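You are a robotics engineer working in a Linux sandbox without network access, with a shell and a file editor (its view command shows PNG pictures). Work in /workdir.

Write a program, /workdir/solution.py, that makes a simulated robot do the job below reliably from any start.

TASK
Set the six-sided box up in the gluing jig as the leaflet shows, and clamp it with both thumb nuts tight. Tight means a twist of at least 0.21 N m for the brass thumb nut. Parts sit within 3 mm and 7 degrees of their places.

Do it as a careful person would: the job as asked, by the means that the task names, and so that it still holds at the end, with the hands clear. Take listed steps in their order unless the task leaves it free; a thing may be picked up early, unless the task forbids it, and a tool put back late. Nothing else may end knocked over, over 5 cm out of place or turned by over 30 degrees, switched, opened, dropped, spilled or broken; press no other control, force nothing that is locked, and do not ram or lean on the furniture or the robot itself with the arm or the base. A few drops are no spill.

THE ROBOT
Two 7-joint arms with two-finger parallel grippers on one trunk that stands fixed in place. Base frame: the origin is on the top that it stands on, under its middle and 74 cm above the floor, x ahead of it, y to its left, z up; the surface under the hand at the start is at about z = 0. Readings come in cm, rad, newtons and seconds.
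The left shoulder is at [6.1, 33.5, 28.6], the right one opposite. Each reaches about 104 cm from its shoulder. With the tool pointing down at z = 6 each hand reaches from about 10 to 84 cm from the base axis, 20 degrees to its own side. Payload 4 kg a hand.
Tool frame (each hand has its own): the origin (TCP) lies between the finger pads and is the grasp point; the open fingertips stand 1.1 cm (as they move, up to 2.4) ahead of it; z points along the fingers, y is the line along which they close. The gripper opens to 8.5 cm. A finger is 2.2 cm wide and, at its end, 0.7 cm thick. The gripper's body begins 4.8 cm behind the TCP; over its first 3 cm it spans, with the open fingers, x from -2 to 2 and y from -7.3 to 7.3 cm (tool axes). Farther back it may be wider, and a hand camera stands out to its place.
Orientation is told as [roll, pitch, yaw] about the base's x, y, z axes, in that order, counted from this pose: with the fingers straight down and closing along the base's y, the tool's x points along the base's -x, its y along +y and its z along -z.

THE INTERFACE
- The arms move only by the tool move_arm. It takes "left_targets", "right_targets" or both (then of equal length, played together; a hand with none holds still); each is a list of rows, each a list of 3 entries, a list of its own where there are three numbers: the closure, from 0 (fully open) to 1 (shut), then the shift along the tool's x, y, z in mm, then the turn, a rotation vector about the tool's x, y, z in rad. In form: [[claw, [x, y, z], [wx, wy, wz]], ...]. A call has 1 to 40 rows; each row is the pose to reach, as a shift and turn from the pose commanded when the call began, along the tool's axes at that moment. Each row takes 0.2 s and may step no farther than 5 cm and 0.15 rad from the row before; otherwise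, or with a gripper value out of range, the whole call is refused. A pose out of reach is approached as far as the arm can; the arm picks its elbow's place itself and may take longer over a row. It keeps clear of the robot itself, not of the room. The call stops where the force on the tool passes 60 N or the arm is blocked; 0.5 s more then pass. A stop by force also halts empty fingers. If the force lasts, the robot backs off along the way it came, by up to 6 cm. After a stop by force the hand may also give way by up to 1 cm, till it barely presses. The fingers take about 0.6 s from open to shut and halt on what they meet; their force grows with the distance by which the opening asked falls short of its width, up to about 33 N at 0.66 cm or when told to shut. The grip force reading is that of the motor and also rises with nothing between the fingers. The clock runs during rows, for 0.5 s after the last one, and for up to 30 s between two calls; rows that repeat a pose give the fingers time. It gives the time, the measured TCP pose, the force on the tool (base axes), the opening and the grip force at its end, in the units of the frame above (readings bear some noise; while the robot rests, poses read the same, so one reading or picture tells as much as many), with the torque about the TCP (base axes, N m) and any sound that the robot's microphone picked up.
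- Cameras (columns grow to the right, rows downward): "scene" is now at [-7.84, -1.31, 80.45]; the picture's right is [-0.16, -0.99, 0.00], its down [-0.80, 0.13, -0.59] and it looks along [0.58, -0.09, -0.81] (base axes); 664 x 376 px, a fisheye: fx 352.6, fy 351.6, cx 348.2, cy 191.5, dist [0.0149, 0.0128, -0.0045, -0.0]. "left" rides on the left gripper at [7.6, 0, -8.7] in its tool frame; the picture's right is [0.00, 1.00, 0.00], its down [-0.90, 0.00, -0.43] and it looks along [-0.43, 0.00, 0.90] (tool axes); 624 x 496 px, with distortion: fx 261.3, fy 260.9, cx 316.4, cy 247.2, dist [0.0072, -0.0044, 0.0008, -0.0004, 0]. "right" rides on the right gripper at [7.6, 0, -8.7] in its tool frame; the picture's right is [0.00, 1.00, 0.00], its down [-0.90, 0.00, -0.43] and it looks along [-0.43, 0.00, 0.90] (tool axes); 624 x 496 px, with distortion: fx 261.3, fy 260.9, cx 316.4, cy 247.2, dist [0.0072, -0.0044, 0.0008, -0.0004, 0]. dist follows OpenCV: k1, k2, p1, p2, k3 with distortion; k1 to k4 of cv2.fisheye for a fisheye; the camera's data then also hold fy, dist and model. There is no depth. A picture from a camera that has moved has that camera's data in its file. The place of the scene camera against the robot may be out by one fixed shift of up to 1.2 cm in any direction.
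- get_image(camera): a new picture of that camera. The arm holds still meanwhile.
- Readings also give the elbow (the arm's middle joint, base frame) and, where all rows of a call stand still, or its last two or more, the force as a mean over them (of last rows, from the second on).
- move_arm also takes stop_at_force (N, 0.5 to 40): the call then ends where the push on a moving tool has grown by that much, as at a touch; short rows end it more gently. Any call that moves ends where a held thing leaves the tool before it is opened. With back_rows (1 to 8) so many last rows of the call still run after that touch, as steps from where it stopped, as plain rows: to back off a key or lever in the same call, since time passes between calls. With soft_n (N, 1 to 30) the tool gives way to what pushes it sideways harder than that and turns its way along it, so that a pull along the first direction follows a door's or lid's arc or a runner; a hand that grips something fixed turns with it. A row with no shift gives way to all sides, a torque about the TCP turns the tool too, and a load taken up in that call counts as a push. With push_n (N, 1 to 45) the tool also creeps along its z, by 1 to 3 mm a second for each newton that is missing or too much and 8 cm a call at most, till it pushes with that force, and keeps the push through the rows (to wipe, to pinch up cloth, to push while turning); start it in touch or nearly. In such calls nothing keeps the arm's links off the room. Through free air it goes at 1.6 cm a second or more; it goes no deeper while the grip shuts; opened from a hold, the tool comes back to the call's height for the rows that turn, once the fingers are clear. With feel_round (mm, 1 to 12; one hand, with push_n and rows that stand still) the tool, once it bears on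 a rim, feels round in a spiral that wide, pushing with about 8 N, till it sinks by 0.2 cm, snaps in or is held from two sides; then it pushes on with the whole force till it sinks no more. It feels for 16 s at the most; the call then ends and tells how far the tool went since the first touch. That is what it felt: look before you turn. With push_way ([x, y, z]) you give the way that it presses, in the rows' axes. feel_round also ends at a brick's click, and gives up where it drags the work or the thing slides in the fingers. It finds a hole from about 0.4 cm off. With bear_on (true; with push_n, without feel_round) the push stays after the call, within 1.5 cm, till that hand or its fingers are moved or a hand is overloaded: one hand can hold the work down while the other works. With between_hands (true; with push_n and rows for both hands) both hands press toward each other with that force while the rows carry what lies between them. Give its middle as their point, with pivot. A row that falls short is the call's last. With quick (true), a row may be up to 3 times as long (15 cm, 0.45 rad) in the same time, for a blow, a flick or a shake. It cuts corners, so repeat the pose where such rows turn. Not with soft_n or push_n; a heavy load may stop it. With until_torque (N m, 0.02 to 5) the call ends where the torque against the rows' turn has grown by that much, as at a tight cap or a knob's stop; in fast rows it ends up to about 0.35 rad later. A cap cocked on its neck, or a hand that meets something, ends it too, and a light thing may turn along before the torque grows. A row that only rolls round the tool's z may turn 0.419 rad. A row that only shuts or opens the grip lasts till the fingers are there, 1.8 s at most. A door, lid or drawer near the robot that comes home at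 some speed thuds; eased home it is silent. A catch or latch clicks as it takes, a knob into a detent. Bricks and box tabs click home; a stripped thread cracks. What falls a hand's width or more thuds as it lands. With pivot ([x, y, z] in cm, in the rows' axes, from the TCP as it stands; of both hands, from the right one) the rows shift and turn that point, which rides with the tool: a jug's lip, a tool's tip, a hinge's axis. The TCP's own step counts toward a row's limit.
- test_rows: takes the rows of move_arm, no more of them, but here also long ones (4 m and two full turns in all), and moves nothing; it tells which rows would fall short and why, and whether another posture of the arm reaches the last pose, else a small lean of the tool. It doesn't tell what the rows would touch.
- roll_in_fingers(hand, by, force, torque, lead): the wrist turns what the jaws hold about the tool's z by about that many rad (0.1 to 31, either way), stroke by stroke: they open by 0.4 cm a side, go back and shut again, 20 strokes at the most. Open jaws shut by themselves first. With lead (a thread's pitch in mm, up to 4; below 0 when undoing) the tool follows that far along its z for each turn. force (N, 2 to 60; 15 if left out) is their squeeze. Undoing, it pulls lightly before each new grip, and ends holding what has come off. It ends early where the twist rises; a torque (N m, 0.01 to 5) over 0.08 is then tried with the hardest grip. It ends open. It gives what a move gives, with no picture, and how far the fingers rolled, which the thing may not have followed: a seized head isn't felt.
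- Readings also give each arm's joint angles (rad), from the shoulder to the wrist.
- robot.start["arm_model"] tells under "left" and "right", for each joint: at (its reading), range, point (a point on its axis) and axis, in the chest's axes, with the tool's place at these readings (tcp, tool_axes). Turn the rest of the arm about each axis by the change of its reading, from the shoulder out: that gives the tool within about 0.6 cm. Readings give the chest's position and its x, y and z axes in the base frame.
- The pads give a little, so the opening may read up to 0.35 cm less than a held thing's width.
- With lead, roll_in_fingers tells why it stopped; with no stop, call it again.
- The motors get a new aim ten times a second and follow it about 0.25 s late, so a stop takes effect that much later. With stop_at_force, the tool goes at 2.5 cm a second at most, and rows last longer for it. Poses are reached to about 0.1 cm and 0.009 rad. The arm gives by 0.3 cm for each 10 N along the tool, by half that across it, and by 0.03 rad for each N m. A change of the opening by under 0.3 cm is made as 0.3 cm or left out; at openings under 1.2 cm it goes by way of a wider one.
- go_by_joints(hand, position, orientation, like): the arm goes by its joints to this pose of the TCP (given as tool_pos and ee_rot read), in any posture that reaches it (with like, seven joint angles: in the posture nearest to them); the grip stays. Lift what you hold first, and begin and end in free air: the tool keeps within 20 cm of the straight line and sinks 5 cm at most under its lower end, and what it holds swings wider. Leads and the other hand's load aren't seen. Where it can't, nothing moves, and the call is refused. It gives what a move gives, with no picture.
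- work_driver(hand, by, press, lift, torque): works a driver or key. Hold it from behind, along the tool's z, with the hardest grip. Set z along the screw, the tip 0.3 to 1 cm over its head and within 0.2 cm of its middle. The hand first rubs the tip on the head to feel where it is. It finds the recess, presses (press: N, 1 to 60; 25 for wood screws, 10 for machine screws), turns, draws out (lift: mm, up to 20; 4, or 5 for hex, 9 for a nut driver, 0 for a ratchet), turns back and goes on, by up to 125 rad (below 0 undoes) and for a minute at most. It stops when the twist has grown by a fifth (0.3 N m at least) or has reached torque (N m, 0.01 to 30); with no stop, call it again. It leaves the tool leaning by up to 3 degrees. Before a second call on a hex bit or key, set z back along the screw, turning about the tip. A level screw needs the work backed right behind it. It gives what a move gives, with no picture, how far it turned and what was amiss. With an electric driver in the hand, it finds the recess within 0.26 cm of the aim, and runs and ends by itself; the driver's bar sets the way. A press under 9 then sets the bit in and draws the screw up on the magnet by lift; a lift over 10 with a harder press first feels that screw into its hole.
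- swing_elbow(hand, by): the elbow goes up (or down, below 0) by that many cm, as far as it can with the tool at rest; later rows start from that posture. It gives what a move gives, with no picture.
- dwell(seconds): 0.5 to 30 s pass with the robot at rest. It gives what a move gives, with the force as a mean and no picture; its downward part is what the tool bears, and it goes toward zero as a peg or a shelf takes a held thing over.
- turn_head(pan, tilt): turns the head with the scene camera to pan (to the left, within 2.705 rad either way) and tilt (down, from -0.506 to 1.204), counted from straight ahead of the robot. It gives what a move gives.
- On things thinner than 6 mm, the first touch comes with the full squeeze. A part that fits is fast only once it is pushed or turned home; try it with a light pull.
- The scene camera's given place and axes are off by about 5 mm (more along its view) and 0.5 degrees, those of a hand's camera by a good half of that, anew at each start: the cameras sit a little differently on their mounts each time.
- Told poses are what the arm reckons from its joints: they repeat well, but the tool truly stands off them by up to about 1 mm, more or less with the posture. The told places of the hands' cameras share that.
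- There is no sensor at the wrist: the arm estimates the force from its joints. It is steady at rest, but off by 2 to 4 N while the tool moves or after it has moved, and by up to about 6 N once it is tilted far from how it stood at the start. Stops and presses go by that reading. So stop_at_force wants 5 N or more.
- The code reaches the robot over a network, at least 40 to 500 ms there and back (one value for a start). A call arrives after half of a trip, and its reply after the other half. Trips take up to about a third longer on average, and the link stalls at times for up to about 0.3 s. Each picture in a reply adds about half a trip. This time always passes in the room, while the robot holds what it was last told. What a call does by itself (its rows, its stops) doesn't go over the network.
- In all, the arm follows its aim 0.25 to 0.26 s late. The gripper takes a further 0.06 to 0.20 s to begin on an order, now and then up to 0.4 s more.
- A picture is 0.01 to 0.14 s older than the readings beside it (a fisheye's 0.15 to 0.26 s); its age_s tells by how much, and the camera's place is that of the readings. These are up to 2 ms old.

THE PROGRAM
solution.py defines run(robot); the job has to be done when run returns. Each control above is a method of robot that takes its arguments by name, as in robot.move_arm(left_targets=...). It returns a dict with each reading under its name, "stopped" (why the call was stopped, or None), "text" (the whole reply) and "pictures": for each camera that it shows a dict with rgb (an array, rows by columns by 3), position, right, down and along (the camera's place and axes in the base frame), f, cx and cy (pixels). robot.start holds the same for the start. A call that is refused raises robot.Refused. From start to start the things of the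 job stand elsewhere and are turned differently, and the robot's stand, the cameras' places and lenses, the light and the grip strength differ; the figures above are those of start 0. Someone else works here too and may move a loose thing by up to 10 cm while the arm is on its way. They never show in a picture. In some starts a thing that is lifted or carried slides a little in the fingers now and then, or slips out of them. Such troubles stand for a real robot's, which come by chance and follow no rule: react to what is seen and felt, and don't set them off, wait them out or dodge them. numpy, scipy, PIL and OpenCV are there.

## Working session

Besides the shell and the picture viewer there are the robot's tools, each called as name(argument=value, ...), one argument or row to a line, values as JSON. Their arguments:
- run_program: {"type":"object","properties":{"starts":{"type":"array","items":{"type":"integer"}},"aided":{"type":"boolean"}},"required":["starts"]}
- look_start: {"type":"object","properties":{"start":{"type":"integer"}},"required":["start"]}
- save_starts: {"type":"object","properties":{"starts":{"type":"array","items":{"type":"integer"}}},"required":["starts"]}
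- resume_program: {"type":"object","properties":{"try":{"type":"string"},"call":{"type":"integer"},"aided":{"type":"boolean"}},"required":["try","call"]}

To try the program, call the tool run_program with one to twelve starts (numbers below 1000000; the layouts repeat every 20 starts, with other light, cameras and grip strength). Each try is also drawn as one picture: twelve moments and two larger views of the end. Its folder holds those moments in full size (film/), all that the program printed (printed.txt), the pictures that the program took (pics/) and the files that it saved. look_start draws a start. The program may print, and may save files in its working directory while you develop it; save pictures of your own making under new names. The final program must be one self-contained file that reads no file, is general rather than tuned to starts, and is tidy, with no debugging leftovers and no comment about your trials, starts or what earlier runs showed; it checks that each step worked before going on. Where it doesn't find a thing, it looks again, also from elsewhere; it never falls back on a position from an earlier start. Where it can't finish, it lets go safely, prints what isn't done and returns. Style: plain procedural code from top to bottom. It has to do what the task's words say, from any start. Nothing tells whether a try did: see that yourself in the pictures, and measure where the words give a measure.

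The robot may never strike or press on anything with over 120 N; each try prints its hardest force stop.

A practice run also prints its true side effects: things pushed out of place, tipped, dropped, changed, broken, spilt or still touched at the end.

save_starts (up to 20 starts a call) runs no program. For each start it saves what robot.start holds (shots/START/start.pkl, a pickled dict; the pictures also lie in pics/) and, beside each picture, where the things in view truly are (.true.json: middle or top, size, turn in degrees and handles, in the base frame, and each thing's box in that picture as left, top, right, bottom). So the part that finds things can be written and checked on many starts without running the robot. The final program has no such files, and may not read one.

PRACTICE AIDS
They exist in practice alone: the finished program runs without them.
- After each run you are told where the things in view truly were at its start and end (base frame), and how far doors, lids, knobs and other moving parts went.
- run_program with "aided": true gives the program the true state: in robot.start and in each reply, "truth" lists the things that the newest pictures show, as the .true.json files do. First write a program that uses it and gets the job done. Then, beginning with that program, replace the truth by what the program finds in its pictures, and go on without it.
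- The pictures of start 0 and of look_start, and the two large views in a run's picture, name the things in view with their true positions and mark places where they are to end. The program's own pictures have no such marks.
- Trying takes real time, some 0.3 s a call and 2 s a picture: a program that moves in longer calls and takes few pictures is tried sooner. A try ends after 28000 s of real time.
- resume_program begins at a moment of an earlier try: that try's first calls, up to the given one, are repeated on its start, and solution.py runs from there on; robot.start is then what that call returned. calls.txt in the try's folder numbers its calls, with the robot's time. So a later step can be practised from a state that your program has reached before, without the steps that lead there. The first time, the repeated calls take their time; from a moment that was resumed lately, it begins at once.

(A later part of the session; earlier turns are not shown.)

```bash
cd /workdir && sed -n 1101,1643p solution.py
```

```text
        if best and grip["cost"] > best["cost"]:
            break
        for part in parts:
            pose = part @ grip["tool"]
            cost = None if abs(pose[2, 1]) > 0.3 else reach_cost(hand, pose, grip["width"], obstacles(without=part))
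            if cost is None:
                continue
            for number, goal in enumerate(goals):
                key = id(grip), number
                if key not in arrivals:
                    arrivals[key] = reach_cost(hand, goal @ grip["tool"], grip["width"], obstacles())
                if arrivals[key] is not None and (best is None or grip["cost"] + cost + arrivals[key] < best["cost"]):
                    best = {"cost": grip["cost"] + cost + arrivals[key], "hand": hand, "part": part, "grip": grip,
                            "goal": goal}
    return best


def free_places(hands, kind, stand):
    """Yields, place by place, the poses in which a part could rest free on the bench within the hands' easy reach."""
    places, boxes, strain = grid(np.arange(-20, 25, 4), np.arange(-40, 40, 4)), obstacles(), 0
    for hand in hands:
        away = places - moved(inv(STATE[hand]["jig"]), STATE["chest"] + STATE["model"][hand]["point"][1])
        strain = strain + np.abs(norm(away[:, :2], axis=1) - 42) + 0.3 * np.abs(away[:, 1])
    for place in places[np.argsort(strain)]:
        poses = [frame(*place, yaw=yaw) @ stand for yaw in range(0, 360, 30)]
        poses = [pose for pose in poses if distance(skin(placed(pose, BOXES[kind]), 1.5), boxes).min() > 2.5]
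        if poses:
            yield poses


def plan_shift(hand, kind, goals):
    """A way to move a part to a place from which it can be brought to one of the goals, or None.

    A fallen part is stood up by that move if it can be; else it is brought to lie so that a later move can do that.
    """
    parts, grips, onward = STATE["loose"][kind], SHIFTING_GRIPS[kind], []
    stands = [stand for stand in LYING.get(kind, ()) for part in parts if lying(kind, part)
              and any(downward(part @ grip["tool"]) and downward(stand @ grip["tool"]) for grip in grips)]
    for stand in [frame()] + stands:
        first, next_move = [], (onward, grips) if lying(kind, stand) else (goals, GRIPS[kind])
        for poses in itertools.islice(free_places({hand, HAND[kind]}, kind, stand), 6):
            handy = [pose @ turn for pose in poses if plan(HAND[kind], [pose], *next_move) for turn in SYMMETRIES[kind]]
            move, first = plan(hand, parts, handy, grips), first or handy
            if move:
                return move
        parts, onward = [part for part in parts if lying(kind, part)], onward + first
    return None


# ---------------------------------------------------------------- picking up and setting down

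def forget(kind, part):
    STATE["loose"][kind] = [one for one in STATE["loose"][kind] if one is not part]


def look_again(views, kind, part):
    """The pose of a loose part in close pictures, or None if it is no longer about there."""
    shifts, guesses, middle = grid(span(0.6, 0.1), span(0.6, 0.1)), [part], middle_of(kind, part)
    quarters = (0, 180, 90, 270) if kind == "block" and not lying(kind, part) else (0,)
    sides = (frame(), UPSIDE_DOWN) if kind == "nut" else (frame(),)
    turns = span(3, 0.6) if kind == "bar" else (0, -4, 4)
    for quarter, turn, side in itertools.product(quarters, turns, sides):
        guess = frame(*middle, yaw=quarter + turn) @ frame(*-middle) @ part @ side
        scores = sum(scan(view, kind, guess, shifts) for view in views)
        guesses.append(frame(*shifts[scores.argmax()]) @ guess)
    pose, support = max((fit_loose(views, kind, guess, obstacles(without=part)) for guess in guesses),
                        key=lambda one: one[1])
    return pose if support > 0.5 else None


def pick(hand, kind, part, grip):
    """Looks at a part from close by, grips it and lifts it. Tells whether it is in the hand."""
    above, views = raised(part @ grip["tool"], HOVER), []
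    set_opening(hand, 8.5)
    if grip["width"] < 1 or lying(kind, part):
        facing = heading_of(above[:, 1])
        if travel(hand, sighting(hand, middle_of(kind, part), 21, (facing, facing + 180), (10, 0, 20, -25, -40), 20)):
            views.append(look(hand))
    if not travel(hand, above):
        STATE[hand]["barred"].append(part @ grip["tool"])
        return False
    found = look_again(views + [look(hand)], kind, part)
    forget(kind, part)
    STATE["lost"] = part[:3, 3]
    if found is not None and not near(found, part, 1.5, 45):
        STATE["loose"][kind].append(found)
    elif found is not None:
        load = {"kind": kind, "width": grip["width"], "origin": found}
        return take_hold(hand, found @ grip["tool"], dict(load, grip=inv(grip["tool"])))
    return False


def take_hold(hand, pose, load):
    """Comes straight down to a pose, grips what is there and lifts it. Tells whether it is in the hand."""
    set_opening(hand, load["width"] + SPARE)
    if slide(hand, raised(pose, HOVER - 2)) or slide(hand, pose, 0.5, stop_at_force=10):
        if not near(tool(hand), pose, 0.4, 2):
            slide(hand, raised(pose, HOVER))
            return False
        slide(hand, raised(tool(hand), 0.2))
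    set_opening(hand, 0)
    offset = (inv(pose) @ tool(hand))[:3, 3] * [1, 0, 1]
    STATE[hand]["load"] = dict(load, grip=frame(*-offset) @ load["grip"])
    if not still_held(hand):
        let_go(hand)
        return False
    slide(hand, raised(pose, 2), 0.7)
    slide(hand, raised(pose, HOVER))
    return still_held(hand)


def find_in_fingers(hand, view):
    """The held part's pose as a picture shows it, where it may have slid in the fingers, or None."""
    load, own = STATE[hand]["load"], view["hand"] == hand
    kind, at = load["kind"], tool_of(view) if own else tool(hand)
    pivot, expected, spin = at @ frame(z=1.5), at @ load["grip"], 3 if kind == "pad" else 0
    cover = [] if own else placed(at, swollen(fingers(0.3), 0.15))
    firm, loose = (0.06, 0.04, 0.03, 0, 0.5, spin), (0.3, 0.05, 0.3, 0, 3, spin)
    pose, support = fit_part([view], kind, expected, firm if own else loose, cover, None, pivot)
    if support < 0.85 and not (own and load["width"] < 1):
        tilted, least = [pivot @ frame(pitch=tilt) @ inv(pivot) @ expected for tilt in span(24, 2)], support + 0.08
        for _, guess in best_match(view, kind, tilted, grid(span(1.2, 0.1), [0], span(1.6, 0.1)) @ at[:3, :3].T)[:3]:
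            other, better = fit_part([view], kind, guess, loose, cover, None, pivot)
            if better > max(least, support):
                pose, support = other, better
    return pose if support > 0.5 else None


def measure_grip(hand, view):
    """Takes over the grip that a picture shows. The other hand's picture counts only for a plain slide."""
    load, pose = STATE[hand]["load"], find_in_fingers(hand, view)
    if pose is None:
        return False
    if view["hand"] == hand:
        load["grip"] = inv(tool_of(view)) @ pose
        return True
    grip = inv(tool(hand)) @ pose
    grip[1, 3] = load["grip"][1, 3]
    off = gap(grip, load["grip"])
    if off[0] > 0.25 or off[1] > 1.5:
        load["grip"] = grip
    return True


def jig_in(view):
    """Where a close picture shows the jig, which takes up the arm's small errors in this posture."""
    load = STATE[view["hand"]]["load"]
    cover = obstacles() + placed(tool_of(view) @ load["grip"], BOXES[load["kind"]])
    pose, support, _ = fit([view], "jig", np.eye(4), (0.1, 0.1, 0, 0, 0, 0.2), cover, reaches=(3, 2, 1.5))
    return pose if support > 0.5 else np.eye(4)


def holding(hand, part):
    """The tool's pose that brings the held part to a pose."""
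    return part @ inv(STATE[hand]["load"]["grip"])


def short_of(hand, goal):
    """How far the held part stands above its goal."""
    return tool(hand)[2, 3] - holding(hand, goal)[2, 3]


def let_go(hand, rise=HOVER):
    load, STATE[hand]["load"] = STATE[hand]["load"], None
    set_opening(hand, load["width"] + SPARE)
    slide(hand, raised(aim(hand), rise))


def feel_for_seat(hand, centre, half_turns, breadth):
    """Presses the held part lightly on what stopped it and rubs it round a spiral. Tells whether it sank."""
    start = aim(hand)
    slide(hand, raised(start, -0.2), 0.1)
    level = tool(hand)[2, 3]
    pressed = frame(*(centre - start)[:2, 3], min(-0.2, level - 0.22 - start[2, 3])) @ start
    along = np.cross(centre[:3, 1], (0, 0, 1))[:2], centre[:2, 1]
    for half_turn in half_turns:
        turns = np.linspace(half_turn, half_turn + 1, 5 + half_turn)[1:] - 0.5
        round_it = np.c_[np.sin(np.pi * turns), breadth * np.cos(np.pi * turns)]
        offsets = (0.06 + 0.035 * turns)[:, None] * round_it @ along
        if play(hand, [frame(*offset) @ pressed for offset in offsets]):
            return False
        if tool(hand)[2, 3] < level - 0.12:
            slide(hand, frame(*(tool(hand) - aim(hand))[:2, 3]) @ aim(hand))
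            return True
    return False


def lower_into(hand, goal, outward, entry):
    """Brings the held part down beside its seat, in to the entry and then home. Tells whether it felt home."""
    thin, half_turns = STATE[hand]["load"]["width"] < 1, iter(range(10))
    above = holding(hand, raised(goal, entry + 0.3))
    beside = frame(*outward) @ above
    if slide(hand, raised(beside, 1.2), 1.0, stop_at_force=10) or \
            play(hand, line(aim(hand), beside, 0.4) + line(beside, above, 0.15), stop_at_force=10):
        return False
    for _ in range(7):
        before, here = short_of(hand, goal), aim(hand)
        depth = here[2, 3] - holding(hand, goal)[2, 3] + 0.12
        first = raised(here, -min(depth, 0.55))
        play(hand, line(here, first, 0.08) + line(first, raised(here, -depth), 0.16), stop_at_force=7 if thin else 10)
        short = short_of(hand, goal)
        if not still_held(hand):
            return False
        if short < 0.22 or before - 0.15 < short < max(0.35, 0.42 * entry):
            return True
        if short > min(before - 0.15, entry - 0.5) and not feel_for_seat(hand, above, half_turns, 0.5 if thin else 1):
            return False
    return False


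def set_down(hand, goal):
    """Carries the held part to a free place, lowers it till it rests and lets go. Tells whether that worked."""
    kind = STATE[hand]["load"]["kind"]
    if not travel(hand, holding(hand, raised(goal, 4))):
        STATE[hand]["barred"].append(holding(hand, goal))
        return False
    measure_grip(hand, look(hand))
    lower_into(hand, goal, (0, 0), 1.4)
    if not still_held(hand):
        return False
    let_go(hand)
    STATE["loose"][kind].append(goal @ SYMMETRIES[kind][1] if goal[2, 2] < -0.8 else goal)
    return True


def empty_hands():
    """Puts back what a hand still holds, and notes where a part was lost that it holds no more."""
    for hand in OTHER:
        load = STATE[hand]["load"]
        if load and still_held(hand):
            slide(hand, raised(aim(hand), 3), 0.7)
            set_down(hand, load["origin"])
        if STATE[hand]["load"]:
            STATE["lost"] = tool(hand)[:3, 3]
            let_go(hand, 3)


# ---------------------------------------------------------------- the leaflet's steps

# How far above its seat a part begins to enter it.
ENTRY = {"wall": 1.4, "block": 3.4, "pad": 0.7, "bar": 2.3, "nut": 0.3}
LEAD, THREAD_START, TIGHT = 0.125, 0.8, 0.42
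BOARD_SIDE, BOARD_SLOPE, BOARD_FOOT, BOARD_LIFT = 30, 52, 5.35, 0.3
SHOWN_AT = {"wall": 17.5, "board": 23}


def make_room(kind):
    """Parks the hand that is not at work; for a thin part, it goes where its camera sees over the jig from the side."""
    hand = OTHER[HAND[kind]]
    pose = sighting(hand, (0, 0, 15), 32, (90, 100, 110), (-30,), 38) if kind in SHOWN_AT else None
    if pose is None:
        park(hand)
    elif gap(tool(hand), pose)[0] > 1:
        park(HAND[kind])
        set_opening(hand, 8.5)
        travel(hand, pose)


def check_seat(view, kind, seat, within=0.42):
    """The part's pose if the picture shows it in its seat, else None."""
    slack = (0.2, 0.2, within * 0.4, 2, 2, 0 if kind == "nut" else 4)
    pose, support = fit_part([view], kind, seat, slack, obstacles(without=seat), TINT[kind])
    off = norm(middle_of(kind, pose) - middle_of(kind, seat)), gap(pose, seat)[1]
    return pose if support > 0.5 and off[0] < within and off[1] < 6 else None


def confirm(kind, number, seat):
    """Looks from up to three places whether a part sits in its seat, and notes it if it does."""
    hand, facing, found = HAND[kind], heading_of(seat[:, 1]), None
    set_opening(hand, 8.5)
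    if kind not in SHOWN_AT:
        found = check_seat(look(hand), kind, seat)
    poses = [sighting(hand, middle_of(kind, seat), 23, facing + turn + np.array([0, 15, -15]), (-10, 5), 25)
             for turn in (0, 180, 40, 220)]
    for pose in sorted((pose for pose in poses if pose is not None), key=lambda pose: gap(tool(hand), pose)[1])[:3]:
        if found is None and travel(hand, pose):
            found = check_seat(look(hand), kind, seat)
    if found is not None:
        STATE["seated"][kind][number] = found
    return found is not None


def fetch(kind, goals):
    """Gets a loose part into the hand with a grip that suits one of the goals. Gives that goal, or None."""
    for _ in range(6):
        empty_hands()
        if missing(kind) > 0:
            search(kind)
        make_room(kind)
        move = plan(HAND[kind], STATE["loose"][kind], goals, GRIPS[kind])
        if move and pick(HAND[kind], kind, move["part"], move["grip"]):
            return move["goal"]
        if move is None:
            park(HAND[kind])
            if kind in SHIFTING_GRIPS:
                move = plan_shift(HAND[kind], kind, goals) or plan_shift(OTHER[HAND[kind]], kind, goals)
            if move is None:
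                STATE["loose"][kind] = []
                return None
            if pick(move["hand"], kind, move["part"], move["grip"]):
                set_down(move["hand"], move["goal"])
    return None


def hover_over(hand, goal, height):
    """Brings the held part over its goal and measures the grip. Gives where the jig shows from there, or None.

    The hand's own camera sees a thin part edge-on, so that is first held up with its face to the other camera.
    """
    kind, angles = STATE[hand]["load"]["kind"], posture(hand, holding(hand, goal))
    if kind in SHOWN_AT:
        poses = [tool_at(0, 0, SHOWN_AT[kind], heading) for heading in (0, 180)]
        if travel(hand, poses[with_wrist_at(hand, poses, 0 if angles is None else angles[6])]):
            measure_grip(hand, look(OTHER[hand]))
    if not travel(hand, holding(hand, raised(goal, height))):
        return None
    view = look(hand)
    measure_grip(hand, view)
    return jig_in(view)


def insert(hand, goal):
    """Measures the grip over the seat and lowers the held part in, several times if need be. Tells whether it is in."""
    kind = STATE[hand]["load"]["kind"]
    in_ring = kind in ("wall", "block")
    outward = 0.45 * goal[:2, 3] / norm(goal[:2, 3]) if in_ring else np.zeros(2)
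    for _ in range(3):
        jig = hover_over(hand, frame(*outward) @ goal, HOVER if in_ring else 5)
        if jig is None:
            return False
        if lower_into(hand, jig @ goal, outward, ENTRY[kind]) and (kind != "nut" or start_thread(hand)):
            return True
        slide(hand, raised(aim(hand), max(ENTRY[kind] + 2 - short_of(hand, goal), 1)), 0.7)
        if not still_held(hand):
            return False
    return False


def set_part(kind, number):
    """One try at bringing a loose part to a seat, where it is gripped again if it sits badly. Tells whether it sits."""
    hand, seat = HAND[kind], SEATS[kind][number]
    goal = fetch(kind, [seat @ turn for turn in SYMMETRIES[kind]])
    for _ in range(3):
        if goal is None or not insert(hand, goal):
            break
        pose, load = aim(hand), STATE[hand]["load"]
        let_go(hand)
        if confirm(kind, number, goal):
            return True
        STATE["lost"] = seat[:3, 3]
        if not (travel(hand, raised(pose, HOVER)) and take_hold(hand, pose, load)):
            break
    return False


def with_wrist_at(hand, poses, angle):
    """Of several poses of the tool, the one that the last joint takes nearest to an angle."""
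    postures = [posture(hand, pose) for pose in poses]
    return int(np.argmin([99 if angles is None else abs(angles[6] - angle) for angles in postures]))


def start_thread(hand):
    """Turns the held nut onto its thread under a light push. Tells whether it then stands a light pull."""
    start = aim(hand) @ STATE[hand]["load"]["grip"]
    turns = np.linspace(0, min(4.5, joints(hand)[6] + 2.4), 36)[1:]
    play(hand, [holding(hand, raised(start, -LEAD * turn / (2 * np.pi)) @ frame(yaw=-np.degrees(turn)))
                for turn in turns])
    here, level = aim(hand), tool(hand)[2, 3]
    if not touched(play(hand, line(here, raised(here, 0.9), 0.08), stop_at_force=7)) or tool(hand)[2, 3] > level + 0.45:
        return False
    slide(hand, raised(here, 0.1), 0.2)
    return True


def set_nut(number):
    """One try at starting a loose nut on its stud. Tells whether it is on the thread."""
    hand, seat = HAND["nut"], raised(SEATS["nut"][number], THREAD_START)
    if fetch("nut", [seat @ turn for turn in SYMMETRIES["nut"]]) is None:
        return False
    goals = [seat @ frame(yaw=yaw) for yaw in range(0, 360, 30)]
    if not insert(hand, goals[with_wrist_at(hand, [holding(hand, goal) for goal in goals], 2)]):
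        return False
    let_go(hand, 5)
    STATE["lost"] = seat[:3, 3]
    return confirm("nut", number, seat)


def tighten(number):
    """Rolls a nut down its stud till the twist has risen twice running. Tells whether it is then tight on the bar."""
    hand, seat, grip = HAND["nut"], SEATS["nut"][number], GRIPS["nut"][0]
    poses = [seat @ frame(yaw=yaw) @ grip["tool"] for yaw in range(0, 360, 30)]
    pose, rises = poses[with_wrist_at(hand, poses, 1.2)], 0
    for _ in range(8):
        if not travel(hand, raised(pose, 5)):
            return False
        set_opening(hand, 8.5)
        found = check_seat(look(hand), "nut", STATE["seated"]["nut"][number], 0.6)
        if found is None:
            return False
        STATE["seated"]["nut"][number] = frame(*seat[:2, 3], found[2, 3])
        height = found[2, 3] - seat[2, 3]
        if rises >= 2:
            return height < 0.3
        set_opening(hand, grip["width"] + SPARE)
        if slide(hand, frame(*(found - seat)[:2, 3], max(height, 0.05)) @ pose, 0.5, stop_at_force=10):
            return False
        while rises < 2 and "twist" in (
                command("roll_in_fingers", hand=hand, by=14, force=15, torque=TIGHT, lead=10 * LEAD) or ""):
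            rises += 1
        STATE[hand]["aim"] = None
        set_opening(hand, grip["width"] + SPARE)
        slide(hand, raised(aim(hand), 4))
    return False


def lay_board():
    """Stands the board aslant on the far wall and lowers it like a lid on the lower finger."""
    hand = HAND["board"]
    foot = frame(yaw=BOARD_SIDE) @ frame(-BOARD_FOOT, 0, WALL_TOP + BOARD_LIFT, pitch=-BOARD_SLOPE)
    start = foot @ frame(5.3, yaw=90)
    goal = fetch("board", [start @ turn for turn in SYMMETRIES["board"]])
    for _ in range(3):
        jig = None if goal is None else hover_over(hand, goal, 5)
        if jig is None:
            return False
        side = jig @ frame(yaw=BOARD_SIDE)
        wedged = holding(hand, jig @ goal)
        inside = frame(*side[:3, 0] * 0.6) @ wedged
        if not (slide(hand, raised(inside, 1.5), 0.5, stop_at_force=10) or slide(hand, inside, 0.2, stop_at_force=7)):
            slide(hand, wedged, 0.08, stop_at_force=7)
            break
        slide(hand, raised(aim(hand), 3), 0.7)
    else:
        return False
    STATE[hand]["load"], opening = None, 2.4
    set_opening(hand, opening)
    pose, poses = aim(hand), []
    for share in np.linspace(0, 1, 36):
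        slope = np.radians(np.interp(share, [0, 1], [BOARD_SLOPE - 6, 4.5]))
        edge = moved(side, (10.6 * np.cos(slope) - 5.2 - 0.13 * share, 0, WALL_TOP + 10.6 * np.sin(slope)))
        rest = (0, -np.sign(pose[2, 1]) * opening / 2, fingertip(opening) - 1.7 + 1.4 * share)
        poses.append(frame(*edge - moved(pose, rest)) @ pose)
    play(hand, line(pose, poses[0], 0.3) + poses, stop_at_force=10)
    slide(hand, frame(*side[:3, 0] * 1.5) @ aim(hand), 0.2)
    slide(hand, raised(aim(hand), HOVER))
    return True


def find_board(hand):
    """The pose of the board on the box, where it may lie askew on the blocks, or None."""
    views = []
    set_opening(hand, 8.5)
    for heading in (300, 180, 60, 240):
        pose = sighting(hand, (0, 0, 6), 23, heading + np.array([0, 20, -20]), (-10, 5), 25)
        if len(views) < 2 and travel(hand, pose):
            views.append(look(hand))
    guesses = [frame(yaw=way) @ frame(off, 0, z, pitch=-tilt) @ frame(yaw=turn - way) for way in range(0, 360, 30)
               for off, z, tilt in ((0.25, 6.1, 7), (0.9, 6.3, 17), (0.9, 6.7, 0)) for turn in (0, -10, 10, -20, 20)]
    shifts = grid(span(0.6, 0.15), span(0.6, 0.15))
    guesses = SEATS["board"] + [pose for view in views for _, pose in best_match(view, "board", guesses, shifts)[:4]]
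    pose, support, _ = max((fit(views, "board", guess, (0.3, 0.3, 0.3, 4, 4, 5), obstacles()) for guess in guesses),
                           key=lambda one: one[1])
    return pose if support > 0.6 else None


def nudge_board(hand, board, force):
    """Presses two fingertips on the board's raised side and rubs it to the middle till it drops between the blocks."""
    way = heading_of(board[:2, 3] / 6 - board[:2, 2])
    point = board[:3, 3] + moved(frame(yaw=way), (3.4, 0, 0))
    height = board[2, 3] + 0.3 + 3.4 * norm(board[:2, 2])
    poses = [tool_at(*point[:2], height + fingertip(2.5), way + turn) for turn in (0, 180)]
    pose = poses[with_wrist_at(hand, poses, joints(hand)[6])]
    set_opening(hand, 2.5)
    if not travel(hand, raised(pose, 2)):
        return
    slide(hand, raised(pose, WALL_TOP - height), 0.15, stop_at_force=6)
    start = aim(hand)
    home = inv(frame(*board[:2, 3], yaw=(heading_of(board[:, 0]) + 30) % 60 - 30)) @ start
    offsets = moved(frame(yaw=way + 180), np.c_[polygon(0.22, 16), np.zeros(16)])
    round_it = [frame(*offset) @ home for offset in offsets]
    play(hand, [start] * 3 + line(start, round_it[0], 0.1, 1) + round_it + [home] * 2, push_n=force)
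    STATE[hand]["aim"] = None
    slide(hand, raised(aim(hand), 4))


def set_board():
    """One try at bringing the board to its seat on the walls. Tells whether it lies flat there."""
    hand, seat = HAND["board"], SEATS["board"][0]
    if not lay_board():
        return False
    for force in (7, 14, 20, 26, 26):
        board = find_board(hand)
        if board is None:
            break
        if near(board, seat, 0.3, 3):
            STATE["seated"]["board"][0] = seat
            return True
        nudge_board(hand, board, force)
    return False


def set_up():
    """Finds the jig, calibrates both cameras on it and finds the parts. Tells whether the jig was found."""
    for hand in OTHER:
        pose = tool_at(32, 36 if hand == "left" else -36, 33, 180)
        jump(hand, pose, posture(hand, pose))
    jig = find_jig("left")
    if jig is None:
        return False
    for hand in OTHER:
        STATE[hand]["jig"] = jig
    STATE["fixed"] = JIG_BOXES + ROOM_BOXES + placed(frame(16), LEAFLET_BOXES)
    if not (calibrate("left") and park("left") and calibrate("right")):
        return False
    STATE["fixed"] = JIG_BOXES + ROOM_BOXES + find_leaflet("right")
    for hand in ("right", "left"):
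        survey(hand, [kind for kind in SEATS if HAND[kind] == hand])
    return True


def work():
    """Does the leaflet's steps in their order. Tells which one could not be done, or None."""
    if not set_up():
        return "finding the jig"
    for kind in SEATS:
        for number in range(len(SEATS[kind])):
            tries = (set_board() if kind == "board" else set_nut(number) if kind == "nut" else set_part(kind, number)
                     for _ in range(4))
            if not any(tries):
                return f"setting {kind} {number + 1} in its place"
    for number in (0, 1, 0):
        if not (tighten(number) or tighten(number)):
            return f"tightening nut {number + 1}"
    return None


def run(robot):
    begin(robot)
    undone = work()
    empty_hands()
    for hand in OTHER:
        park(hand)
    print(f"Not done: {undone} and the steps after it." if undone else "The box is set up and both nuts are tight.")
```

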